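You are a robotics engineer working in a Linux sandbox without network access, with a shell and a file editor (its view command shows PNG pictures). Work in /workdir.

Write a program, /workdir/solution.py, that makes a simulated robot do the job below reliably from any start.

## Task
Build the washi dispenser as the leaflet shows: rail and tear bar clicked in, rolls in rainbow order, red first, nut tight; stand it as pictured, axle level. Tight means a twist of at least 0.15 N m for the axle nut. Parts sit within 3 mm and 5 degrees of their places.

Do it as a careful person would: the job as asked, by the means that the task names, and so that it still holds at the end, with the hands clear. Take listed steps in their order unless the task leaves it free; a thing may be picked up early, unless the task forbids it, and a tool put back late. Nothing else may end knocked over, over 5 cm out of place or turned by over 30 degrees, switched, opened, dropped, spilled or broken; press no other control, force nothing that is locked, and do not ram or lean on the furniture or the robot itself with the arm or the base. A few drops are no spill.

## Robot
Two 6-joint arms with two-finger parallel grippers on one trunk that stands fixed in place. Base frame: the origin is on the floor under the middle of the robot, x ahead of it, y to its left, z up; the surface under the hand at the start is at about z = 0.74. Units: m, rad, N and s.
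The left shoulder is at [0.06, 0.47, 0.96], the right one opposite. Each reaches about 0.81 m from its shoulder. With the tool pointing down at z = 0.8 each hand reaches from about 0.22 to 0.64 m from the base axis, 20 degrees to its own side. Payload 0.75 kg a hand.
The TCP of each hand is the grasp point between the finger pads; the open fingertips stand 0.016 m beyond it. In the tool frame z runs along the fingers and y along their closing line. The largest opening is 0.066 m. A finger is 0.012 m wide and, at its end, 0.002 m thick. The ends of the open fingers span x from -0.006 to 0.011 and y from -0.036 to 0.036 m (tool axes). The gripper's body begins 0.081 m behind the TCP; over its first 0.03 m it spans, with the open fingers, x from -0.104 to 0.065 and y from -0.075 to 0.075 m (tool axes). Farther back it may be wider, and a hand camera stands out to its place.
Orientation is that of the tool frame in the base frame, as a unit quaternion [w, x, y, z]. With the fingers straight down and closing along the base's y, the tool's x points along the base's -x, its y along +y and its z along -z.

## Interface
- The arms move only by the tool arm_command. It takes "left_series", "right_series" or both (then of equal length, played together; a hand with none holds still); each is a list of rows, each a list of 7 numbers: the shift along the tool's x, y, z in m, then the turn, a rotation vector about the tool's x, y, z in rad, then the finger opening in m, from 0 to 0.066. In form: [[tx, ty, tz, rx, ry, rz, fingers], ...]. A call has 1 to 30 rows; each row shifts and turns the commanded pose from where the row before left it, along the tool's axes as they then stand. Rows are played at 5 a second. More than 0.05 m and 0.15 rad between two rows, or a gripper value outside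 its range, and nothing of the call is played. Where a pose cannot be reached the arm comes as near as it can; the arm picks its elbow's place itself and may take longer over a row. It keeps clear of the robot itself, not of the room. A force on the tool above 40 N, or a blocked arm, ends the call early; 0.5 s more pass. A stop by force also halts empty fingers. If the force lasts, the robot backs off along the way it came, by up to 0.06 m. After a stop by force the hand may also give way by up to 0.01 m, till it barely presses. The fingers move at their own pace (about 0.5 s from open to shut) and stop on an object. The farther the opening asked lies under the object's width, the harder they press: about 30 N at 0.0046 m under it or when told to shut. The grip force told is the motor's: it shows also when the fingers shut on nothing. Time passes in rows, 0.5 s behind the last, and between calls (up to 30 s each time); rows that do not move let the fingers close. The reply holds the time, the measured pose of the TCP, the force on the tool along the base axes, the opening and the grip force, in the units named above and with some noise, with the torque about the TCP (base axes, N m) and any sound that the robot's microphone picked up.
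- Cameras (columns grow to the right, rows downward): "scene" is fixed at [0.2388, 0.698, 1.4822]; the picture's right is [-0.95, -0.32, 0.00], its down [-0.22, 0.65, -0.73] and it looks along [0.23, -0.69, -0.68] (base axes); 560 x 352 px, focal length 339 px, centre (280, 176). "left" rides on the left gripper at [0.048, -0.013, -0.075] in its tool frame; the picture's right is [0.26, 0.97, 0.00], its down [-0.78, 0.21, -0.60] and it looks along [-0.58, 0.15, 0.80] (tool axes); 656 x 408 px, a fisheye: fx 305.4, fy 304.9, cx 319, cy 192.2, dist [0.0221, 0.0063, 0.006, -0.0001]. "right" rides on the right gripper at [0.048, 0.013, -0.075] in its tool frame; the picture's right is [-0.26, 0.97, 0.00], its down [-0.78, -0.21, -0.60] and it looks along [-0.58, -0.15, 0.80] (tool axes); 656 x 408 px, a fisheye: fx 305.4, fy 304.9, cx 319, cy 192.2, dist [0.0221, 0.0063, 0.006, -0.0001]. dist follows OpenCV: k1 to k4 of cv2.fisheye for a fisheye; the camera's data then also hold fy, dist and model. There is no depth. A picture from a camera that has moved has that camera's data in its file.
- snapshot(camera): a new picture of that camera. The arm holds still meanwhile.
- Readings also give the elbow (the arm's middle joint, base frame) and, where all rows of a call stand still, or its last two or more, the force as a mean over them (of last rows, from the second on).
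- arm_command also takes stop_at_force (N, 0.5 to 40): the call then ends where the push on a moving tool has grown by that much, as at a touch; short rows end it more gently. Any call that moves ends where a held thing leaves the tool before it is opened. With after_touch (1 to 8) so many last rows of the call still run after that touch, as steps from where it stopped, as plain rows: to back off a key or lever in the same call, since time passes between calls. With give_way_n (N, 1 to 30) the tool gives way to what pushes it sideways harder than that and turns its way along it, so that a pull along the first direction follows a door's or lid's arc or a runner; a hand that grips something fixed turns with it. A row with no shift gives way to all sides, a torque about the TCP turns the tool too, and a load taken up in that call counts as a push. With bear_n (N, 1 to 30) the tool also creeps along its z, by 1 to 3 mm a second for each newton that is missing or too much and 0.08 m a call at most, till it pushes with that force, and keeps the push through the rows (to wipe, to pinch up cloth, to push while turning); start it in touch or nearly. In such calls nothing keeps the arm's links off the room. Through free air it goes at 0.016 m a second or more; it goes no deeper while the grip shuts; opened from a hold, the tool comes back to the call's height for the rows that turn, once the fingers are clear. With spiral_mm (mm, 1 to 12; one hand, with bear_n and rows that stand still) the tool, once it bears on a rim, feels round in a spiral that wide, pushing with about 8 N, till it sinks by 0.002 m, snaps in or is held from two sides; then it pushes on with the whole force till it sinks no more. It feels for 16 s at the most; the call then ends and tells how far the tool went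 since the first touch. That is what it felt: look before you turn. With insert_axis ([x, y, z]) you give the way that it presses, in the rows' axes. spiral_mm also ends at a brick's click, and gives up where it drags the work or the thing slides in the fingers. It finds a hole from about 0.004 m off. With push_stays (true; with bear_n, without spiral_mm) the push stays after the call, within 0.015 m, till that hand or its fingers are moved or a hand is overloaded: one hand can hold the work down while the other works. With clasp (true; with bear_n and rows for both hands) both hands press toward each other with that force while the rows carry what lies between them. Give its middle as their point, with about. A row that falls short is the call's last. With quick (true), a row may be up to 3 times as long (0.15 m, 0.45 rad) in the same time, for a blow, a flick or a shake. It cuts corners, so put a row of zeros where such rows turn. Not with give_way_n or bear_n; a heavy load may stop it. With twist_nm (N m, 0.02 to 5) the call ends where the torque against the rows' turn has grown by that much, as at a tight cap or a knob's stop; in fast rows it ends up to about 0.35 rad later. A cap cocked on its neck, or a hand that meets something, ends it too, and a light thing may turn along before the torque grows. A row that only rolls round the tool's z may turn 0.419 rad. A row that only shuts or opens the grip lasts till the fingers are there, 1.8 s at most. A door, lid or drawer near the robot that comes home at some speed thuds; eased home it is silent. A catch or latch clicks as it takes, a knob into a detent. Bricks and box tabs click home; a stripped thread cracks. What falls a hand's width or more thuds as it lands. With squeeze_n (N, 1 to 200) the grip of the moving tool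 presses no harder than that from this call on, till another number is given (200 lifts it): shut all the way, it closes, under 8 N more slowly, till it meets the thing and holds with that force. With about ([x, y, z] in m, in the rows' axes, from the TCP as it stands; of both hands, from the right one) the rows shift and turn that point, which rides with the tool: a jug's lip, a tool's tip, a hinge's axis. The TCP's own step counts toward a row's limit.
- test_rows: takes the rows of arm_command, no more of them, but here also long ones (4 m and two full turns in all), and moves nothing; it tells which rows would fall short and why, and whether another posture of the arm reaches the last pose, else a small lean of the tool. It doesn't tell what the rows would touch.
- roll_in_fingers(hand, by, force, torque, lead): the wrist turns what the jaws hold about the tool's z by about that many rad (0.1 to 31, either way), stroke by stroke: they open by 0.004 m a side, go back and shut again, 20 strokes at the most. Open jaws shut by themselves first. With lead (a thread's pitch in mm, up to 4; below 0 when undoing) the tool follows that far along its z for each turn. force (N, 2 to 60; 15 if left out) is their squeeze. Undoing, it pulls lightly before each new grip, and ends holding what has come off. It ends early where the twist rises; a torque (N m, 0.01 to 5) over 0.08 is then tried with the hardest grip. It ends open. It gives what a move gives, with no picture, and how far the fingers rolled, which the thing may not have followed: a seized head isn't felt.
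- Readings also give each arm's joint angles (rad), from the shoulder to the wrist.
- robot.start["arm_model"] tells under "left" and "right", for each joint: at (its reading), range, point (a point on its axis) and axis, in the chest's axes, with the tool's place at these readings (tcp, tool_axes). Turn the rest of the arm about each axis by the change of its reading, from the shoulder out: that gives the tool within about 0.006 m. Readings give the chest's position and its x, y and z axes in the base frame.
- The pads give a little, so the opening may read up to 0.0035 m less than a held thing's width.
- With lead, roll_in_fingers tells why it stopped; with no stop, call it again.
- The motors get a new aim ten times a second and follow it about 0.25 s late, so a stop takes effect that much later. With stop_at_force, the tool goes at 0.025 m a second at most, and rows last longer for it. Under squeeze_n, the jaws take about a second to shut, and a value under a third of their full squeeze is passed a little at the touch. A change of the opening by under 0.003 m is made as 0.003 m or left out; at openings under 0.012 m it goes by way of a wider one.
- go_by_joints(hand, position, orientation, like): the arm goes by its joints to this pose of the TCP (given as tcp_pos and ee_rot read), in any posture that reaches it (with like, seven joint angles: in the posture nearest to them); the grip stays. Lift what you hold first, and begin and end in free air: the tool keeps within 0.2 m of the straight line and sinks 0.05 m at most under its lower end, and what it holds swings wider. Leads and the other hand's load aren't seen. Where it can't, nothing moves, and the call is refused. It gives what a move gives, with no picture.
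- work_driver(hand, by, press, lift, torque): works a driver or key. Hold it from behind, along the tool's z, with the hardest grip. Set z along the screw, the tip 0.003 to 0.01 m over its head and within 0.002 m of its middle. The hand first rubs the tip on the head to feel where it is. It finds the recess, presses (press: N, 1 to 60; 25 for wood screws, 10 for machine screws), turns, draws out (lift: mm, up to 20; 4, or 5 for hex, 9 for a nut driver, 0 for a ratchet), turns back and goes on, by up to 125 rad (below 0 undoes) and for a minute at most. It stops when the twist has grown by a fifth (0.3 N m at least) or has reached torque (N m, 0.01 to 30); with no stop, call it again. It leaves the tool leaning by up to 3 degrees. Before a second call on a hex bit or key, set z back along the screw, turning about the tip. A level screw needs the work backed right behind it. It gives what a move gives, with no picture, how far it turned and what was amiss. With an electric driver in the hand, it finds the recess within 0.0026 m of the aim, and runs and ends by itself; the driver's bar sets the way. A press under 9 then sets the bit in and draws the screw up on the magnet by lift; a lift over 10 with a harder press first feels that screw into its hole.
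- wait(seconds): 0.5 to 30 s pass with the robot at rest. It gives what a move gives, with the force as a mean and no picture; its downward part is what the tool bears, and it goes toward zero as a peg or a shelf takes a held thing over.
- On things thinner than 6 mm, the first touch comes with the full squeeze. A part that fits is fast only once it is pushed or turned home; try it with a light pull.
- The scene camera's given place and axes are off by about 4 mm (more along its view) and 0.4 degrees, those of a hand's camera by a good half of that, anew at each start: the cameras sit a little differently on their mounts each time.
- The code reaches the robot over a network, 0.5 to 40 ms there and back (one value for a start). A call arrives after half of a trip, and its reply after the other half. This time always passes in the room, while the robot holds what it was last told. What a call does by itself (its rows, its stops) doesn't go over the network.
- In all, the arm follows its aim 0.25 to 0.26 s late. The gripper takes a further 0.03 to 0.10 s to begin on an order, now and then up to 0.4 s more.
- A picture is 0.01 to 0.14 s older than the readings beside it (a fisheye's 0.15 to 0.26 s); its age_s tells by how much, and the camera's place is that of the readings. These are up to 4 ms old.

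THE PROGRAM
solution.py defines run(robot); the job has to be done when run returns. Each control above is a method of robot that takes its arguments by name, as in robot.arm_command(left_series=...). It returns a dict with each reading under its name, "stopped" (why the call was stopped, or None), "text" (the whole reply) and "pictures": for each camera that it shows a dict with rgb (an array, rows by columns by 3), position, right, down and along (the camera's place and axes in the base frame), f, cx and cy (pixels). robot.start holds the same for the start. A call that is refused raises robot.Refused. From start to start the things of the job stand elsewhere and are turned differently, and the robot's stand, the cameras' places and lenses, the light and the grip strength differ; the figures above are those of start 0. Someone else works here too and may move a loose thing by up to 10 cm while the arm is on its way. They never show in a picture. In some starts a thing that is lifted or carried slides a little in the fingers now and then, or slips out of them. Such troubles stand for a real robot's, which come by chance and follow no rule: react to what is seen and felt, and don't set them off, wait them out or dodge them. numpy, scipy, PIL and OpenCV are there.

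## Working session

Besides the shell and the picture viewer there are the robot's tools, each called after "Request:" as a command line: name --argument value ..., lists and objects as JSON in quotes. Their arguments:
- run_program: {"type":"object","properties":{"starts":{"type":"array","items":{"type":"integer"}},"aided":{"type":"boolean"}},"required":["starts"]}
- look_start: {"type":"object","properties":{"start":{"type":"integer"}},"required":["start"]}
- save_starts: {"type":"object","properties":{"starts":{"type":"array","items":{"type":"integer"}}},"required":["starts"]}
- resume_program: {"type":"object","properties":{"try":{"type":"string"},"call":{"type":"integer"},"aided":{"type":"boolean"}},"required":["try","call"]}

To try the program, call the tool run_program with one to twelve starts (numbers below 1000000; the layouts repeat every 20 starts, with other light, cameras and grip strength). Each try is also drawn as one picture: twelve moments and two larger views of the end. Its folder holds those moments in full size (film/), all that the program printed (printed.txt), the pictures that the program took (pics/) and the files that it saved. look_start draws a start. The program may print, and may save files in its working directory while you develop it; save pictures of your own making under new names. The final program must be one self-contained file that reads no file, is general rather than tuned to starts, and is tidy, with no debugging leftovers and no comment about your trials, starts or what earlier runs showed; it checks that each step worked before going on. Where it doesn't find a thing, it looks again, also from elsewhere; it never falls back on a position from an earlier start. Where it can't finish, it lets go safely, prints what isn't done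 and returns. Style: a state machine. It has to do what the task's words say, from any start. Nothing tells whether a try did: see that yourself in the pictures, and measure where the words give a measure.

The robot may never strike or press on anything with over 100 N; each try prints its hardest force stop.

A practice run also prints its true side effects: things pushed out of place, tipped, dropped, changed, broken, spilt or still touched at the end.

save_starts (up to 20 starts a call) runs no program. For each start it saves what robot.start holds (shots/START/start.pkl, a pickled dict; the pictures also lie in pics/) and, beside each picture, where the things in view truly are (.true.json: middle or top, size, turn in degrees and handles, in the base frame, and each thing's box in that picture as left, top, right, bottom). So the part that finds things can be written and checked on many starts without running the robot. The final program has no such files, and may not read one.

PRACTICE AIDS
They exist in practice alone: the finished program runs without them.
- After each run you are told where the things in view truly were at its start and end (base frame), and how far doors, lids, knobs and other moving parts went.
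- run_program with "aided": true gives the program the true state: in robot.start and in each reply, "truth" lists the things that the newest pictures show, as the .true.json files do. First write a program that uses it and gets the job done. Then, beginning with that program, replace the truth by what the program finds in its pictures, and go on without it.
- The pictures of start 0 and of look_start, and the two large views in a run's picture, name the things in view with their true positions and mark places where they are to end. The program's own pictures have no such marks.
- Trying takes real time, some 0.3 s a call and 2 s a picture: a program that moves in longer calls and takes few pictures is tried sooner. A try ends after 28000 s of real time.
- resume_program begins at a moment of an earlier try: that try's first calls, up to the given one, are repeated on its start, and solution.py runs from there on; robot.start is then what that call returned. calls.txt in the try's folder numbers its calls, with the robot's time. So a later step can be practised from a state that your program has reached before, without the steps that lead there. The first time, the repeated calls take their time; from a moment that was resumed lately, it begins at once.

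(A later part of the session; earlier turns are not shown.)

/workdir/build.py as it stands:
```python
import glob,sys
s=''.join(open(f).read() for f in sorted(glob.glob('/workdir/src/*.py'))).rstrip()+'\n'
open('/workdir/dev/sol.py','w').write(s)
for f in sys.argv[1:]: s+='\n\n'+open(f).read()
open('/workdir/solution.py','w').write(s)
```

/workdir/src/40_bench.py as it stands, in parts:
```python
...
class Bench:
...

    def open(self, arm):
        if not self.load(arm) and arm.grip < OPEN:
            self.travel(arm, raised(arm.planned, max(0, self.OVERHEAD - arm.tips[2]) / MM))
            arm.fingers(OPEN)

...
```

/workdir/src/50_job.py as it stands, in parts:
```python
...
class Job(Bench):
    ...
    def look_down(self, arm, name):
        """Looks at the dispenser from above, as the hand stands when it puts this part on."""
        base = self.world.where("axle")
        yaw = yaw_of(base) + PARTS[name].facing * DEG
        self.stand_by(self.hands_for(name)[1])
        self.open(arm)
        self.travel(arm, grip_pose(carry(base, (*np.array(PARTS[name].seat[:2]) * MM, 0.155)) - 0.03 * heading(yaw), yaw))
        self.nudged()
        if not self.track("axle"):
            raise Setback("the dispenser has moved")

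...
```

```bash
cd /workdir; sed -i 's/self\.open(/self.clear_hand(/; s/def open(self, arm)/def clear_hand(self, arm)/' src/40_bench.py src/50_job.py; sed -i 's/\btrials\b/draws/g' src/20_vision.py; grep -n "clear_hand\|draws" -r src; python3 build.py; sed -n 420,860p solution.py
```

```text
src/50_job.py:110:        self.clear_hand(arm)
src/50_job.py:280:        """Well clear of the trunk, the left hand draws the bar back a little, and the right one pushes it home."""
src/50_job.py:305:        self.clear_hand(self.right)
src/40_bench.py:72:        self.clear_hand(arm)
src/40_bench.py:75:    def clear_hand(self, arm):
src/40_bench.py:155:                self.clear_hand(arm)
src/40_bench.py:219:            self.clear_hand(arm)
src/20_vision.py:120:    def guess(self, reach, draws=300):
src/20_vision.py:127:        chance, every = np.random.default_rng(0), np.arange(draws)
src/20_vision.py:128:        change, covariance = np.zeros((draws, 6)), np.tile(self.prior, (draws, 1, 1))
src/20_vision.py:130:            i = chance.choice(self.count, draws, p=worth[:, 0].astype(float) / worth[:, 0].sum(dtype=float))
src/20_vision.py:134:            odds = worth[i] * (miss ** 2 < 9 * variance[:, None]) * chance.uniform(0.3, 1, (draws, 3))
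    def steps(self, pixels, normals, colours, reach):
        """The three best colour steps across each edge sample: offset, height and brighter side."""
        offsets = np.arange(-reach - 3, reach + 3.1, 0.5)
        line = pixels[:, None] + offsets[:, None] * normals[:, None]
        sideways = (normals[:, ::-1] * [1, -1])[:, None]
        profile = sum(self.colours(line + k * sideways) for k in (-1, 0, 1)) / 3
        change = profile[:, 3:-7] - profile[:, 7:-3]
        height = np.einsum("ijk,ik->ij", change, colours)
        warmer = warmth(profile[:, :-10]) - warmth(profile[:, 10:])
        warm = ~colours.any(axis=1)
        height[warm] = 0.7 * length(change[warm])
        before, here, after = height[:, :-2], height[:, 1:-1], height[:, 2:]
        peaks = here * ((here >= before) & (here > after) & (here > 4))
        peaks[warm] *= np.clip(warmer[warm, 1:-1] / 0.1 - 0.3, 0, 1)
        best = np.arange(len(pixels))[:, None], np.argsort(-peaks, axis=1)[:, :3]
        bend = np.minimum(before[best] - 2 * here[best] + after[best], -1e-6)
        place = offsets[6:-6][best[1]] + np.clip(0.25 * (before[best] - after[best]) / bend, -0.5, 0.5)
        return place, peaks[best], np.tanh(change[:, 1:-1].mean(axis=2)[best] / 20)


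def warmth(colours):
    return np.log((colours[..., 0] + 15) / (colours[..., 2] + 15))


def hidden(points, planes):
    """Which points have a convex solid between them and the origin."""
    at_point = points @ planes[:, :3].T + planes[:, 3]
    at_eye = planes[:, 3]
    crossing = at_point / (at_point - at_eye + 1e-12)
    enter = np.max(np.where(at_point > 0, crossing, 0.004), axis=1)
    leave = np.min(np.where(at_eye > 0, crossing, 1.0), axis=1)
    return (enter < leave) & ~np.any((at_point > 0) & (at_eye > 0), axis=1)


class Fit:
    """Fits a model to the edges of a picture, starting from an unsure pose in the camera's frame.

    Afterwards `change` and `covariance` tell the pose, `count` how many edge samples were in
    view, `support` what share of them was found, and `ends` the same of those that tell its z.
    """

    BLOOM = 0.25    # px by which bright things may look larger than they are

    def __init__(self, picture, model, start, covariance, solids, reach):
        self.picture, self.model, self.start, self.solids = picture, model, start, solids
        self.prior = covariance + 1e-12 * np.eye(6)
        self.change, self.covariance, self.support, self.ends = np.zeros(6), self.prior, 0.0, 0.0
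        self.sample()
        if self.count < 10:
            return
        unsure = np.sqrt(np.max(np.sum(self.slopes @ self.prior * self.slopes, axis=1)))
        reach = int(np.clip(3 * unsure + 1, 3, reach))
        while reach > 3 and self.count >= 10:
            self.guess(reach)
            reach //= 3
        for width in (1.5, 1.0, 0.6):
            self.sample()
            if self.count >= 10:
                self.refine(width)
        if self.count < 10:
            self.support = 0.0

    @property
    def surprise(self):
        return np.sqrt(self.change @ np.linalg.solve(self.prior, self.change))

    def sample(self):
        """Projects the edges in view and works out how the pose moves them."""
        frame = self.start @ pose(self.change[:3], self.change[3:])
        eye = inverse(frame)[:3, 3]
        parts = [part.edges(eye) for part in self.model]
        owner = np.repeat(np.arange(len(parts)), [len(rows) for rows in parts])
        rows = np.vstack(parts)
        points = carry(frame, rows[:, :3])
        seen = self.picture.shows(self.picture.project(points))
        for planes in self.solids:
            seen[seen] = ~hidden(points[seen], planes)
        for i, part in enumerate(self.model):
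            if part.planes is not None:
                seen[seen] = ~hidden(points[seen], part.planes @ inverse(frame)) | (owner[seen] == i)
        rows, points = rows[seen], points[seen]
        self.count, self.colours = len(rows), rows[:, 9:]
        self.pixels = self.picture.project(points)
        lens = np.stack([self.picture.project(points + 1e-5 * axis) - self.pixels
                         for axis in frame[:3, :3].T], axis=2) / 1e-5
        normals = unit(np.einsum("ijk,ik->ij", lens, rows[:, 3:6]))[:, ::-1] * [1, -1]
        slopes = np.einsum("ij,ijk->ik", normals, lens)
        sign = np.sign(np.sum(slopes * rows[:, 6:9], axis=1))[:, None]
        self.normals = normals * sign
        self.slopes = np.c_[slopes, np.cross(rows[:, :3], slopes)] * sign

    def guess(self, reach, draws=300):
        """Tries random sets of matches that agree with each other, and keeps the best pose."""
        place, height, _ = self.picture.steps(self.pixels, self.normals, self.colours, reach)
        place = place + (self.slopes @ self.change)[:, None]
        worth = height / (height + 15)
        if not worth.any():
            return
        chance, every = np.random.default_rng(0), np.arange(draws)
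        change, covariance = np.zeros((draws, 6)), np.tile(self.prior, (draws, 1, 1))
        for _ in range(14):
            i = chance.choice(self.count, draws, p=worth[:, 0].astype(float) / worth[:, 0].sum(dtype=float))
            gain = np.einsum("tij,tj->ti", covariance, self.slopes[i])
            variance = np.sum(gain * self.slopes[i], axis=1) + 0.4
            miss = place[i] - np.sum(self.slopes[i] * change, axis=1)[:, None]
            odds = worth[i] * (miss ** 2 < 9 * variance[:, None]) * chance.uniform(0.3, 1, (draws, 3))
            weight = odds.any(axis=1) / variance
            change += gain * (weight * miss[every, odds.argmax(axis=1)])[:, None]
            covariance -= np.einsum("ti,tj,t->tij", gain, gain, weight)
        change[0] = self.change
        miss = place - (change @ self.slopes.T)[:, :, None]
        score = np.max(worth / (1 + miss ** 2), axis=2).sum(axis=1)
        score -= 0.2 * np.sum(change * np.linalg.solve(self.prior, change.T).T, axis=1)
        self.change = change[score.argmax()]
        self.sample()

    def refine(self, width):
        """Robust least squares on the nearest colour steps."""
        place, height, brighter = self.picture.steps(self.pixels, self.normals, self.colours, 3)
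        best = np.arange(self.count), np.argmax(np.sqrt(height) / (1 + (place / 2 / width) ** 2), axis=1)
        place, height = place[best] + self.slopes @ self.change, height[best]
        slopes = np.c_[self.slopes, brighter[best]]
        prior = np.zeros((7, 7))
        prior[:6, :6], prior[6, 6] = np.linalg.inv(self.prior), self.BLOOM ** -2
        trust = height ** 2 / (0.5 * height ** 2 + 40)
        state = np.r_[self.change, 0]
        for _ in range(4):
            weight = trust / (1 + ((place - slopes @ state) / width) ** 2 / 2) ** 2
            covariance = np.linalg.inv(prior + slopes.T @ (slopes * weight[:, None]))
            state = covariance @ slopes.T @ (weight * place)
        self.found = (np.abs(place - slopes @ state) < 1.0) & (height > 4)
        self.change, self.covariance = state[:6], covariance[:6, :6]
        ends = np.abs(self.slopes[:, 2]) > 0.1 * length(self.slopes[:, :3])
        self.support, self.ends = self.found.sum() / (self.count + 4), self.found[ends].sum() / (ends.sum() + 3)


class World:
    """A Kalman filter over the arms' errors and the poses of the things.

    The state of an arm: joint offsets, sag, the seats of its camera and its shoulder, and the play of
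    its hand, which is new after each move. A thing stands in the room or rides on a hand or another thing.
    """

    OFFSET, SAG, SEAT, FOOT, PLAY = (np.arange(6) + 6 * i for i in range(5))
    ARM_SIGMA = np.r_[np.array([1, 0.2, 0.25, 3, 3, 3]) * DEG, 0, 0.004, 0.005, 0.03, 0.02, 0,
                      [2.5 * MM] * 3, [0.25 * DEG] * 3, np.array([10, 10, 0.5]) * MM, [0.15 * DEG] * 3,
                      [0.5 * MM] * 3, [0.15 * DEG] * 3]

    def __init__(self, start):
        self.slots = {name: np.arange(30) + 30 * i for i, name in enumerate(SIDES)}
        self.slots.update({name: np.arange(6) + 60 + 6 * i for i, name in enumerate(MODELS)})
        self.state = np.zeros(60 + 6 * len(MODELS))
        self.covariance = np.diag(np.r_[self.ARM_SIGMA, self.ARM_SIGMA, np.zeros(6 * len(MODELS))] ** 2)
        self.parents, self.anchors, self.models = {}, {}, dict(MODELS)
        self.chains, self.mounts, self.joints, self.openings = {}, {}, {}, {}
        self.clicks = 0
        for side in SIDES:
            self.chains[side] = Chain(np.add(start["chest position"], start["arm_model"][side]["point"][1]))
            camera, mount = start["pictures"][side], np.eye(4)
            mount[:3] = np.transpose([camera[key] for key in ("right", "down", "along", "position")])
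            mount = inverse(self.tool_reading(start, side)) @ mount
            self.mounts[side] = pose(mount[:3, 3], turn_of(mount))
            self.align(side)
        self.read(start)

    def align(self, side):
        """An arm is mounted so that, straight ahead of its shoulder, its errors leave the TCP in place."""
        chain = self.chains[side]
        for ahead in (0.25, 0.5):
            self.joints[side] = chain.solve(grip_pose(np.r_[chain.shoulder[:2], 0.8] + ahead * X, 0))
            tool, slopes = self.trace(side)
            slopes = (adjoint(pose(-tool[:3, 3])) @ slopes)[:2]
            cross = slopes @ self.covariance
            self.covariance -= cross.T @ np.linalg.solve(cross @ slopes.T + spread(1.2, 0)[:2, :2], cross)

    @staticmethod
    def tool_reading(reply, side):
        quaternion = np.roll(reply[side + "_ee_rot"], -1)
        return pose(reply[side + "_tcp_pos"], Rotation.from_quat(quaternion).as_rotvec())

    def read(self, reply):
        """Takes in the motors' readings, and counts the fits that are heard to snap in and to pop out."""
        self.pictures = {}
        self.clicks += ("snap" in reply["text"]) - ("pop" in reply["text"])
        for side in SIDES:
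            joints = self.chains[side].solve(self.tool_reading(reply, side))
            kept = np.exp(-0.3 - length(joints - self.joints[side]) / 0.5)
            play = self.slots[side][self.PLAY]
            self.state[play] *= kept
            self.covariance[play] *= kept
            self.covariance[:, play] *= kept
            self.covariance[play, play] += (1 - kept ** 2) * self.ARM_SIGMA[self.PLAY] ** 2
            self.joints[side], self.openings[side] = joints, reply[side + "_gripper_width"]
            self.models[side] = gripper_model(self.openings[side])

    def hand(self, side, joints):
        """The true pose of a tool at these readings, its joints' motions, and the levers of its weight."""
        own, chain = self.state[self.slots[side]], self.chains[side]
        tool, screws = chain.forward(joints)
        levers = -(screws[:3].T + np.cross(screws[3:].T, carry(tool, -0.11 * Z)))[:, 2]
        tool, screws = chain.forward(joints + own[self.OFFSET] + own[self.SAG] * levers, own[self.FOOT])
        return tool @ pose(*own[self.PLAY].reshape(2, 3)), screws, levers

    def joints_for(self, side, tool):
        """The readings at which a tool truly has this pose."""
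        chain = self.chains[side]
        joints = wanted = chain.solve(tool, least_bend=0.42)
        for _ in range(3):
            joints = wrap(joints + wanted - chain.solve(self.hand(side, joints)[0]))
        return joints

    def trace(self, name):
        """The pose of a hand or a thing, and how it moves with the filter's state."""
        slopes = np.zeros((6, len(self.state)))
        if name is None:
            return np.eye(4), slopes
        slots = self.slots[name]
        if name in SIDES:
            frame, screws, levers = self.hand(name, self.joints[name])
            slopes[:, slots[self.OFFSET]], slopes[:, slots[self.SAG]] = screws, screws * levers
            slopes[:, slots[self.FOOT]] = adjoint(pose(self.chains[name].shoulder))
            slopes[:, slots[self.PLAY]] = adjoint(frame)
            return frame, slopes
        return self.trace_on(self.parents[name], self.anchors[name], slots)

    def trace_on(self, parent, anchor, slots):
        frame, slopes = self.trace(parent)
        frame = frame @ anchor @ pose(*self.state[slots].reshape(2, 3))
        slopes[:, slots] = adjoint(frame)
        return frame, slopes

    def camera(self, side):
        return self.trace_on(side, self.mounts[side], self.slots[side][self.SEAT])

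    def where(self, name, within=None):
        return inverse(self.trace(within)[0]) @ self.trace(name)[0]

    def put(self, name, frame, covariance, parent=None):
        """Starts a thing anew at a pose in its parent's frame."""
        slots = self.slots[name]
        self.parents[name], self.anchors[name] = parent, frame
        self.state[slots] = self.covariance[slots] = self.covariance[:, slots] = 0
        self.loosen(name, covariance)

    def loosen(self, name, covariance):
        self.covariance[np.ix_(self.slots[name], self.slots[name])] += covariance

    def forget(self, name):
        self.anchors.pop(name, None)

    def knows(self, name):
        return name in self.anchors

    def solids(self, frame, but):
        """The solid parts of all hands and things but some, as planes in a frame."""
        result = []
        for name in (*SIDES, *self.anchors):
            if name not in but:
                back = inverse(self.where(name)) @ frame
                result += [part.planes @ back for part in self.models[name] if part.planes is not None]
        return result

    def fit(self, picture, name, reach):
        """Fits a thing to a picture without believing the result yet."""
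        (camera, camera_slopes), (frame, slopes) = self.camera(picture.side), self.trace(name)
        slopes = adjoint(inverse(frame)) @ (slopes - camera_slopes)
        fit = Fit(picture, self.models[name], inverse(camera) @ frame, slopes @ self.covariance @ slopes.T,
                  self.solids(camera, but=[name]), reach)
        return fit, slopes

    def see_fingers(self, picture):
        fit, slopes = self.fit(picture, picture.side, 30)
        if fit.support > 0.5:
            self.learn(slopes, fit)

    def see(self, picture, name, guesses, support=0.0):
        """Learns from a picture where a thing is. None if it is out of view, False if it does not show.

        Each guess is a pose in the parent's frame and a further doubt. The first is the likeliest:
        another one has to fit clearly better.
        """
        before = chosen = self.anchors[name], self.covariance
        best, most, in_view = None, 0.0, False
        for rank, (anchor, doubt) in enumerate(guesses):
            self.anchors[name], self.covariance = anchor, before[1].copy()
            self.loosen(name, doubt)
            fit, slopes = self.fit(picture, name, 16 if rank else 60)
            in_view |= rank == 0 and fit.count >= 30
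            worth = fit.support + 0.4 * fit.ends - 0.14 * (rank > 0)
            shows = fit.support > max(support, SUPPORT[name] + 0.1 * (rank > 0))
            if worth > most and fit.count >= 16 and fit.surprise < 6 and (shows or not rank):
                most = worth
                if shows:
                    best, chosen = (slopes, fit), (anchor, self.covariance)
        self.anchors[name], self.covariance = chosen
        if best:
            self.learn(*best)
            return True
        return False if in_view else None

    def learn(self, slopes, fit):
        """Passes on to the whole state what a fit has told about one pose."""
        gain = np.linalg.solve(fit.prior, slopes @ self.covariance).T
        self.state += gain @ fit.change
        self.covariance -= gain @ (fit.prior - fit.covariance) @ gain.T
        self.covariance = (self.covariance + self.covariance.T) / 2
        for thing in self.anchors:
            self.anchors[thing] = self.anchors[thing] @ pose(*self.state[self.slots[thing]].reshape(2, 3))
            self.state[self.slots[thing]] = 0

    def gap(self, tray, points):
        """How far points are outside a tray, seen from above."""
        return np.max(np.abs(carry(inverse(self.where(tray)), points)[..., :2]) - TRAY_SIZE / 2, axis=-1)

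    def floor(self, point):
        return MAT if any(self.knows(tray) and self.gap(tray, point) < 0 for tray in TRAYS) else TABLE


def matches(picture, camera, model, rest, yaws, floor, cell, most=5):
    """The poses on the bench at which a model's outline, seen from above, best matches a picture."""
    rows = np.vstack([part.edges(carry(inverse(rest), 10 * Z)) for part in model])
    points, outward = carry(rest, rows[:, :3]), unit(rows[:, 6:9] @ rest[:2, :3].T)
    height = np.median(points[:, 2])
    level = np.abs(points[:, 2] - height) < 4 * MM
    colours, colour_of = np.unique(rows[level, 9:], axis=0, return_inverse=True)

    grid = np.stack(np.meshgrid(*(np.arange(*ends, cell) for ends in BENCH), floor + height, indexing="ij"), axis=3)
    pixels = picture.project(carry(inverse(camera), grid[:, :, 0]))
    above, shown = cv2.GaussianBlur(picture.colours(pixels), (0, 0), 0.8), picture.shows(pixels)
    border = int(length(points[:, :2]).max() / cell) + 2
    falls = []
    for colour in colours:
        fall = -np.array(np.gradient(above @ colour if colour.any() else 100 * warmth(above)), np.float32)
        fall *= shown / (np.hypot(*fall) + 3)
        falls.append(np.pad(fall, ((0, 0), (border, border), (border, border))))

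    best, best_yaw = np.zeros(shown.shape, np.float32), np.zeros(shown.shape)
    for yaw in yaws:
        turn, score = pose(turn=yaw * Z)[:2, :2], np.zeros_like(best)
        cells = np.rint(points[level, :2] @ turn.T / cell).astype(int) + border
        for (i, j), (a, b), k in zip(cells, outward[level] @ turn.T, colour_of.ravel()):
            fall = falls[k][:, i:i + best.shape[0], j:j + best.shape[1]]
            score += cv2.addWeighted(fall[0], a, fall[1], b, 0)
        best_yaw[score > best] = yaw
        best = np.maximum(best, score)
    peaks = np.argwhere((best > 0) & (best == cv2.dilate(best, np.ones((9, 9)))))
    peaks = sorted(map(tuple, peaks), key=lambda peak: -best[peak])[:most]
    return [pose(grid[peak][0] - height * Z, best_yaw[peak] * Z) @ rest for peak in peaks]


def tape_colour(picture, roll):
    """The colour of the roll that has this pose in the camera's frame, if the picture shows one."""
    pixels = picture.project(carry(roll, np.c_[circle(19.2), np.full(48, ROLL_WIDTH)]))
    red, green, blue = picture.colours(pixels[None])[0].T
    chroma = (2 * red - green - blue + 1j * np.sqrt(3) * (green - blue)) * picture.shows(pixels)
    if abs(chroma.mean()) < 12:
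        return None
    return RAINBOW[np.argmin(np.abs(wrap(HUES - np.angle(chroma.mean()))))]


# -------------------------------------------------------------------- motion

class Setback(Exception):
    """A step did not go as planned."""


class Arm:
    """Moves one hand to true poses.

    `plan` holds the readings that the joints should have. The aim that is sent leads it by the
    joints' friction and by a bias that is learnt from where the hand comes to rest.
    """

    STIFFNESS = np.array([43, 265, 227, 10, 37, 10])
    RUN_UP = np.array([4, 9, 6, 0, -12, 4]) * 1e-3

    def __init__(self, robot, world, side):
        self.robot, self.world, self.side, self.chain = robot, world, side, world.chains[side]
        self.plan = self.aim = self.joints
        self.bias, self.way = np.zeros(6), np.zeros(6)
        self.grip, self.reply = OPEN, robot.start

    @property
    def joints(self):
        return self.world.joints[self.side]

    @property
    def tool(self):
        return self.world.where(self.side)

    @property
    def tips(self):
        return carry(self.tool, TIPS)

    @property
    def planned(self):
        return self.world.hand(self.side, self.plan)[0]

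    @property
    def opening(self):
        return self.world.openings[self.side]

    def bearing(self, point):
        return np.arctan2(*(point - self.chain.shoulder)[1::-1])

    def margin(self, *tools):
        return min(self.chain.margin(self.world.joints_for(self.side, tool)) for tool in tools)

    def reaches(self, *tools):
        return self.margin(*tools) > 0.08

    def leaning(self, tips, yaw, least=0):
        """The most upright tool that reaches a point, and some way above it."""
        for tilt in range(least, 45, 3):
            tool = grip_pose(tips, yaw, tilt * DEG)
            if self.margin(tool, raised(tool, 25)) > 0.15:
                return tool
        raise Setback(f"the {self.side} hand does not reach")

    def viewing(self, point, turn=0, tilt=0, distance=0.32, rise=0.2):
        """The tool whose camera looks at a point, which shows by `rise` above the picture's middle."""
        tool = grip_pose(point, self.bearing(point) + turn * DEG, tilt * DEG)
        camera = tool @ self.world.mounts[self.side]
        tool = pose(point - carry(camera, distance * unit(Z - rise * Y))) @ tool
        wrist = carry(tool, -Chain.HAND * Z)
        cramped = max(0, 0.15 - (wrist - self.chain.shoulder) @ heading(self.bearing(point)))
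        return pose(cramped * heading(self.bearing(point)) + max(0, 0.92 - tool[2, 3]) * Z) @ tool

    def picture(self):
        if self.side not in self.world.pictures:
            data = self.robot.snapshot(camera=self.side)["pictures"][self.side]
            self.world.pictures[self.side] = Picture(self.side, data)
        return self.world.pictures[self.side]

    def take(self, reply):
        self.reply = reply
        self.world.read(reply)

    def rows(self, before, after):
        """The rows that lead from one joint aim to another."""
        step = inverse(self.chain.forward(before)[0]) @ self.chain.forward(after)[0]
```

```bash
cd /workdir; sed -n 860,1290p solution.py
```

```text
        step = inverse(self.chain.forward(before)[0]) @ self.chain.forward(after)[0]
        if length(step[:3, 3]) < 0.045 and length(turn_of(step)) < 0.145 and length(after - before) < 0.5:
            return [[*map(float, step[:3, 3]), *map(float, turn_of(step)), float(self.grip)]]
        return self.rows(before, (before + after) / 2) + self.rows((before + after) / 2, after)

    def send(self, aims, **options):
        """Plays joint aims, a row or more for each."""
        rows = [row for ends in zip((self.aim, *aims), aims) for row in self.rows(*ends)]
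        self.aim = aims[-1]
        for first in range(0, len(rows), 30):
            self.take(self.robot.arm_command(**{self.side + "_series": rows[first:first + 30]}, **options))
            self.check()

    def check(self):
        if self.reply["stopped"] or "out of reach" in self.reply["text"]:
            self.plan = self.aim = self.joints
            raise Setback(f"the {self.side} hand was stopped: {self.reply['stopped'] or 'out of reach'}")

    def lead(self, joints, push=0.0):
        """The aim that takes the joints from the plan on to these readings, and pushes down (N)."""
        self.way, self.plan = np.clip(self.way + (joints - self.plan) / 1e-3, -1, 1), joints
        lever = length((self.chain.forward(joints)[0][:3, 3] - self.chain.shoulder)[:2])
        friction = self.way * [4, 26 * lever, 8, 1.5, 1.5, 5] * 1e-3
        return joints + self.bias + friction - (push and push * self.slopes()[2] / self.STIFFNESS)

    def follow(self, path, learn=0.0, **options):
        self.send([self.lead(joints) for joints in (*path, path[-1])], **options)
        lag = self.plan - self.joints
        self.bias = self.bias + learn * lag / max(1, np.max(np.abs(lag)) / 0.025)

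    def line(self, start, goal, step):
        """The readings along a straight line between two poses, every so many mm."""
        turn, shift = turn_of(goal @ inverse(start)), goal[:3, 3] - start[:3, 3]
        count = int(max(length(shift), 0.3 * length(turn)) / MM / step) + 1
        path = np.array([self.world.joints_for(self.side, pose(share * shift) @ turned(share * turn, start[:3, 3]) @ start)
                         for share in np.linspace(0, 1, count + 1)])
        if np.max(np.abs(np.diff(path[:, 5]))) > 3:
            path[:, 5] = np.linspace(path[0, 5], path[-1, 5], count + 1)
        path[:, 5] = np.clip(path[:, 5], Chain.LOW[5], Chain.HIGH[5])
        return path[1:]

    def move(self, *goals, step=25, learn=0.0, **options):
        """Goes through poses on straight lines."""
        path = [joints for ends in zip((self.planned, *goals), goals) for joints in self.line(*ends, step)]
        self.follow(path, learn, **options)

    def swing(self, goal):
        """Goes to a pose joint by joint, which also works through a straight wrist."""
        aim = self.lead(self.world.joints_for(self.side, goal))
        tool, mirror = self.chain.forward(aim)[0], -1 if self.side == "left" else 1
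        change = np.insert((aim - self.joints) * [mirror, 1, 1, mirror, 1, mirror], 2, 0)
        self.plan = self.joints
        self.take(self.robot.go_by_joints(
            hand=self.side, position=tool[:3, 3].tolist(),
            orientation=np.roll(Rotation.from_matrix(tool[:3, :3]).as_quat(), 1).tolist(),
            like=(self.reply[self.side + "_joint angles"] + change).tolist()))
        self.check()
        self.plan, self.aim = self.world.joints_for(self.side, goal), aim

    def travel(self, goal, height):
        """Goes to a pose, crossing over with the finger tips at least this high."""
        if np.max(np.abs(self.world.joints_for(self.side, goal) - self.plan)) < 0.02:
            return
        over = [pose(max(0, height - carry(tool, TIPS)[2]) * Z) @ tool for tool in (self.planned, goal)]
        self.move(*over, goal, step=30, learn=0.5)

    def hop(self, goal, learn=0.0):
        """Backs off a little and comes down on a pose, so that each joint always arrives the same way."""
        joints = self.world.joints_for(self.side, goal)
        self.follow([joints - share * self.RUN_UP for share in (1, 1, 0.6, 0.3, 0)], learn)

    def miss(self, goal, point=TIPS):
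        return (carry(self.tool, point) - carry(goal, point)) / MM

    def settle(self, goal, point=TIPS, within=1.0):
        """Hops in free air until a point of the tool is within so many mm of its goal."""
        bias = self.bias
            self.hop(goal, learn=max(0.3, 0.8 - 0.25 * tried))
            if length(self.miss(goal, point) * [1, 1, 0.6]) < within * (1 + 0.1 * tried):
                return
            if length(self.slopes() @ (self.bias - bias)) > 16 * MM:
                break
        self.bias = bias
        raise Setback(f"the {self.side} hand does not get to its place")

    def slopes(self):
        """How the finger tips move with each joint."""
        return (adjoint(pose(-self.tips)) @ self.chain.forward(self.joints)[1])[:3]

    def press(self, goal, forces, wiggle=0):
        """Pushes straight down with one force after the other, keeping over a pose. Yields after each."""
        drift = np.zeros(6)
        for force in forces:
            drift[:3] -= 0.5 * np.linalg.solve(self.slopes()[:, :3], self.miss(goal) * [MM, MM, 0])
            self.plan = self.world.joints_for(self.side, raised(goal, self.miss(goal)[2]))
            aim = self.lead(self.plan, force) + drift
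            turns = (0.5, 1, 0.5, 0, -0.5, -1, -0.5, 0) if wiggle else (0,)
            self.send([(self.aim + aim) / 2, aim, *(aim + [0, 0, 0, 0, 0, turn * wiggle * DEG] for turn in turns)])
            yield force

    def sink(self, goal, force, most, wiggle=0):
        """Comes down on a pose and pushes lightly until the hand rests. Tells how many mm it sank below."""
        self.hop(goal)
        sunk = -np.inf
        for _ in self.press(goal, [force] * 8, wiggle):
            before, sunk = sunk, -self.miss(goal)[2]
            if sunk > most or sunk < before + 0.5:
                break
        return sunk

    def ease(self):
        """Stops pushing."""
        self.send([self.lead(self.plan)] * 2)

    def fingers(self, opening, squeeze=200):
        self.grip = opening
        self.send([self.aim] * 3, squeeze_n=squeeze)


# -------------------------------------------------------------------- skills

@cache
def hand_points(opening):
    """Points on the fingers and under the gripper's body, in the tool's frame, and the room that each needs."""
    shares = np.array([(a, b, c) for a in np.linspace(0, 1, 5) for b in (0, 1) for c in (0, 0.08, 0.16, 0.3, 0.5, 0.75, 1)])
    across, out, up = shares.T[:, :, None]
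    fingers = []
    for sign in (-1, 1):
        tip, root = Finger(sign, opening).corners.reshape(2, 4, 3)
        corners = [(1 - up) * low + up * high for low, high in zip(tip, root)]
        fingers.append(corners[0] + across * (corners[1] - corners[0]) + out * (corners[3] - corners[0]))
    body = [(x, y, -81) for x in range(-104, 66, 12) for y in range(-72, 73, 12)]
    camera = [(x, y, -58) for x in range(30, 70, 12) for y in range(-30, 31, 12)]
    points = np.vstack([*fingers, np.array(body + camera) * MM])
    return points, np.where(points[:, 2] < -50 * MM, 8 * MM, 0)


class Bench:
    """What the two hands can do with the parts: see, find, fetch, thread and set down."""

    OVERHEAD = TABLE + 150 * MM
    FACING = -58 * DEG

    def __init__(self, robot):
        self.world = World(robot.start)
        self.left, self.right = self.arms = [Arm(robot, self.world, side) for side in SIDES]
        self.homes, self.last_seen = {}, {}

    def hands_for(self, name):
        """The hand that works on a part, and the one that looks on."""
        return self.arms if PARTS[name].side == "left" else self.arms[::-1]

    def load(self, arm):
        """The part that a hand has taken, if any."""
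        return next((name for name in self.world.anchors if self.world.parents[name] == arm.side), None)

    def holds(self, arm, name):
        return self.load(arm) == name and -2.5 < arm.opening / MM - PARTS[name].width < 4

    def lose(self, name):
        self.last_seen[name] = self.world.where(name)[:3, 3]
        self.world.forget(name)

    def site(self, yaw=FACING, ahead=0.0, outline=PLATE):
        """The place between the trays that suits both arms best."""
        x = max(self.world.where("parts tray")[0, 3] - 0.09, 0.33) + ahead
        corners = np.c_[outline, np.zeros(len(outline))]

        def cost(frame):
            gap = min(self.world.gap(tray, carry(frame, corners)).min() for tray in TRAYS)
            left, right = (length((frame[:3, 3] - arm.chain.shoulder)[:2]) for arm in self.arms)
            return max(left, right + 0.05) + 3 * max(0, 0.02 - gap)

        return min((pose((x, y, TABLE), yaw * Z) for y in np.arange(-0.15, 0.15, 0.005)), key=cost)

    # moving

    def travel(self, arm, goal):
        """Takes a hand and its load to a pose, over all that stands on the bench."""
        name = self.load(arm)
        hang = max(0, arm.tips[2] - self.world.where(name)[2, 3]) if name else 0
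        arm.travel(goal, self.OVERHEAD + hang)

    def stand_by(self, arm):
        """Takes a hand out of the other's way, to where its camera sees the dispenser."""
        goal = arm.viewing(carry(self.site(), (-0.02, 0, 0.06)), tilt=25, distance=0.38, rise=0)
        if arm.plan[4] < 0:
            arm.fingers(OPEN)
            arm.move(raised(arm.planned, (self.OVERHEAD - arm.tips[2]) / MM + 50), step=10)
            arm.swing(goal)
        self.clear_hand(arm)
        self.travel(arm, goal)

    def clear_hand(self, arm):
        if not self.load(arm) and arm.grip < OPEN:
            self.travel(arm, raised(arm.planned, max(0, self.OVERHEAD - arm.tips[2]) / MM))
            arm.fingers(OPEN)

    # seeing

    def guesses(self, name):
        """How a thing may have moved since it was last seen."""
        anchor, parent = self.world.anchors[name], self.world.parents[name]
        if parent in SIDES:
            grip, down = inverse(anchor) @ pose(TIPS), -self.world.where(parent)[2, :3]
            slid = spread([2, 0.5, 3], [2, 7, 2], grip)
            return [(anchor, spread(0.3, 0.7, grip))] + [(pose(way * MM * down) @ anchor, slid) for way in (0, 5, 10, 16, -6)]
        if parent:
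            return [(anchor, spread(0.1, 0.2)), (anchor, spread([0.4, 0.4, 2], [1, 3, 0.3]))]
        return [(anchor, spread([size, size, 0], [0, 0, size], upright(anchor))) for size in (0.1, 4)]

    def look(self, arm, name, moved=True):
        """Whether a hand's camera shows a thing near where it was; None if it cannot tell."""
        return self.world.see(arm.picture(), name, self.guesses(name)[:None if moved else 1])

    def watch(self, name):
        """Looks at a thing with both cameras. False if it should show and does not."""
        own, other = self.hands_for(name)
        first, place = self.look(own, name), self.world.where(name)[:3, 3]
        seen = first, self.look(other, name, moved=not (first and self.load(own) == name))
        if first and length(self.world.where(name)[:3, 3] - place) > 3 * MM:
            self.look(own, name)
        return True in seen or False not in seen

    def track(self, name):
        """Looks at the axle or the dispenser. If it has gone from its place, finds it and tells False."""
        if self.watch(name):
            return True
        self.last_seen[name] = self.world.where(name)[:3, 3]
        self.find(name)
        return False

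    def nudged(self, size=1.0):
        """Allows for the dispenser having been touched."""
        self.world.loosen("axle", spread([size, size, 0], [0, 0, size], upright(self.world.where("axle"))))

    def spot(self, arm, name):
        """Searches a hand's picture for a part, anywhere on the bench."""
        world, picture, camera = self.world, arm.picture(), self.world.camera(arm.side)[0]
        frames = [self.homes[name]] if name in self.homes else []
        roofed = world.knows("end plate") and world.parents["end plate"] == name
        for rest, period in [] if name in STANDS else [(np.eye(4), PARTS[name].period)] + RESTS.get(name, []):
            yaws = np.arange(0, period or 1, 6) * DEG
            for frame in matches(picture, camera, world.models["dispenser" if roofed else name], rest, yaws, MAT, 2 * MM):
                ray = frame[:3, 3] - camera[:3, 3]
                frames.append(pose((world.floor(frame[:3, 3]) - MAT) * ray / ray[2]) @ frame)
        others = [world.where(other)[:3, 3] for other in world.anchors
                  if other in PARTS and name not in (other, world.parents[other])]
        frames = [frame for frame in frames if all(length(frame[:3, 3] - other) > 20 * MM for other in others)
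                  and (name not in RAINBOW or tape_colour(picture, inverse(camera) @ frame) == name)]
        if not frames:
            return False
        unsure = [6, 6, 8 if name == "end plate" else 0.3], [0.3, 0.3, 4]
        known = world.knows(name)
        if not known:
            world.put(name, frames[0], spread(0, 1.5 if name in STANDS else 0))
        found = world.see(picture, name, [(frame, spread(*unsure, upright(frame))) for frame in frames],
                          0.45 if name in STANDS else 0.7)
        if not (found or known):
            world.forget(name)
        return found

    def find(self, name):
        """Looks for a part from one place after the other."""
        own, other = self.hands_for(name)
        trays = {arm: self.world.where(tray)[:3, 3] for arm, tray in zip(self.arms, TRAYS)}
        middle = [self.site(ahead=ahead)[:3, 3] for ahead in (0.12, 0)]
        views = [(own, trays[own]), *((arm, point) for arm in (own, other) for point in middle), (other, trays[other])]
        if name in self.last_seen:
            views.insert(0, (own, np.r_[self.last_seen[name][:2], TABLE]))
        for turn in (0, 45, -45):
            for arm, point in views:
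                self.stand_by(other if arm is own else own)
                self.clear_hand(arm)
                self.travel(arm, arm.viewing(point, turn))
                if self.spot(arm, name):
                    self.stand_by(other)
                    return
        raise Setback(f"the {name} is nowhere to be seen")

    # handling

    def clearance(self, tool, opening, solids=None):
        """How many mm a hand at this pose keeps off the things that stand on the bench."""
        points, room = hand_points(opening * MM)
        solids = solids or self.world.solids(np.eye(4), but=(*SIDES, *map(self.load, self.arms)))
        points = carry(tool, points)
        return min(np.min(np.max(points @ planes[:, :3].T + planes[:, 3], axis=1) - room) for planes in solids) / MM

    def choose_grasp(self, arm, name, destination):
        """The best tool pose for taking a part, in the part's frame; `destination` tells where it leads."""
        part, frame = PARTS[name], self.world.where(name)
        solids = self.world.solids(np.eye(4), but=SIDES)
        tips = carry(frame, np.array(part.grip) * MM)
        yaws = yaw_of(frame) + np.arange(part.facing, part.facing + 360, 180 if part.flat else 15) * DEG
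        best, chosen = -np.inf, None
        for tilt in range(0, 50, 4):
            lowest = self.world.floor(tips) + (2 + 5 * np.sin(tilt * DEG)) * MM
            for yaw in yaws:
                worth = -tilt - 4 * abs(wrap(yaw - arm.bearing(tips)))
                tool = grip_pose(np.r_[tips[:2], max(tips[2], lowest)], yaw, tilt * DEG)
                if worth <= best or not arm.reaches(tool, raised(tool, part.lift)):
                    continue
                margin = arm.margin(tool, destination(inverse(frame) @ tool))
                worth -= 50 * np.clip(0.35 - margin, 0, 0.35) + 60 * (margin < 0.1)
                worth -= 25 * max(0, 3 - self.clearance(tool, part.opening, solids))
                if worth > best:
                    best, chosen = worth, inverse(frame) @ tool
        if chosen is None:
            raise Setback(f"the {name} is out of reach")
        return chosen

    def approach(self, arm, name, grasp):
        """Brings the open fingers down round a part. False as soon as it is not where it was."""
        def goal(height=0):
            return raised(self.world.where(name) @ grasp, height)

        self.travel(arm, goal(55))
        if not self.look(arm, name):
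            return False
        arm.fingers(PARTS[name].opening * MM)
        arm.settle(goal(42 if PARTS[name].grip[2] > 50 else 24), within=1.5)
        if self.look(arm, name) is False:
            return False
        arm.move(goal(5), step=10)
        arm.settle(goal(), within=1.2)
        if self.look(arm, name) is False:
            return False
        if length(arm.miss(goal())) > 1.8:
            arm.settle(goal(), within=1.2)
        return True

    def fetch(self, name, destination):
        """Takes a part and lifts it clear."""
        world, part, (arm, other) = self.world, PARTS[name], self.hands_for(name)
        self.stand_by(other)
        for _ in range(3):
            self.clear_hand(arm)
            if not world.knows(name):
                self.find(name)
            grasp = self.choose_grasp(arm, name, destination)
            if self.approach(arm, name, grasp):
                break
            self.last_seen[name] = world.where(name)[:3, 3]
            self.find(name)
        else:
            raise Setback(f"the {name} does not show from near")
        arm.fingers(0, part.squeeze)
        self.homes[name], held = world.where(name), world.where(name, arm.side)
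        grip = carry(grasp, TIPS)
        world.put(name, pose((TIPS - carry(held, grip)) * Y) @ held, spread(1, 2, pose(grip)), arm.side)
        self.check_hold(arm, name)
        arm.move(raised(arm.planned, part.lift), step=6)
        self.check_hold(arm, name)

    def shift(self, name, yaw, ahead=0.0, outline=PLATE):
        """Carries the axle or the dispenser low over the bench to its site, in stages if need be."""
        world, arm, site, lift = self.world, self.right, self.site(yaw, ahead, outline), PARTS[name].lift
        for _ in range(4):
            if not world.knows(name):
                self.find(name)
            if not self.holds(arm, name):
                off = inverse(site) @ world.where(name)
                if length(off[:3, 3]) < 20 * MM and length(turn_of(off)) < 15 * DEG:
                    return
                self.fetch(name, lambda grasp: raised(site @ grasp, lift))
            grasp = inverse(world.where(name, arm.side))
            turns = sorted(np.arange(-180, 180, 30) * DEG, key=abs)
            stages = (self.site(yaw + turn, ahead + more, outline) for more in (0, 0.06, 0.12) for turn in turns)
            stage = next((stage for stage in stages if arm.reaches(stage @ grasp)), self.homes[name])
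            arm.move(raised(stage @ grasp, lift), step=10, learn=0.5)
            self.set_down(arm, name, stage)
            self.track(name)
        raise Setback(f"the {name} does not get to its place")

    def check_hold(self, arm, name):
        if not self.holds(arm, name):
            raise Setback(f"the {name} is not in the fingers")

    def let_go(self, arm, name, frame, parent=None):
        """Opens the fingers on a part that is now at this pose, and lifts them off it."""
        arm.ease()
        arm.fingers(PARTS[name].opening * MM)
        self.world.put(name, frame, spread([0.5, 0.5, 1], 1) if parent else spread([2, 2, 0.2], [0.05, 0.05, 2]), parent)
        arm.move(raised(arm.planned, max(20, (self.OVERHEAD - arm.tips[2]) / MM)), step=10)

    def set_down(self, arm, name, frame):
        """Puts a held part on the bench, from just above this pose."""
        self.look(arm, name)
        goal = frame @ inverse(self.world.where(name, arm.side))
        arm.move(raised(goal, 8), step=8)
        arm.sink(raised(goal, 1), 1.5, 6)
        self.let_go(arm, name, frame)

    def put_back(self, arm, name):
        self.travel(arm, raised(self.homes[name] @ inverse(self.world.where(name, arm.side)), PARTS[name].lift))
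        self.set_down(arm, name, self.homes[name])

    def seat(self, name, held):
        """A part's pose in the dispenser, given how it sits in the hand."""
        part = PARTS[name]
        yaw = yaw_of(grip_pose(0 * Z, part.facing * DEG) @ held) / DEG
        if part.period:
            yaw = part.period * round(yaw / part.period)
        return pose(np.array(part.seat) * MM, yaw * DEG * Z)

    def over_seat(self, name, held, height):
        """The tool that holds a part over its seat, with its foot at this height (mm)."""
        return raised(self.world.where("axle") @ self.seat(name, held), height - PARTS[name].seat[2]) @ inverse(held)

    def thread(self, arm, name):
        """Starts a held part on the axle or in its socket, by light pecks that spread out.

        A rod first touches the plate beside its socket, which gives the level that it must sink below.
        """
        world, part = self.world, PARTS[name]

        def goal(height):
            return self.over_seat(name, world.where(name, arm.side), height)

        def take_aim():
            self.check_hold(arm, name)
            if not self.track("axle"):
                raise Setback("the dispenser has moved")
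            seen = self.watch(name)
            if not arm.reaches(goal(part.mouth)):
                raise Setback(f"the {name} sits askew in the fingers")
            return seen

        self.nudged(0.5)
```

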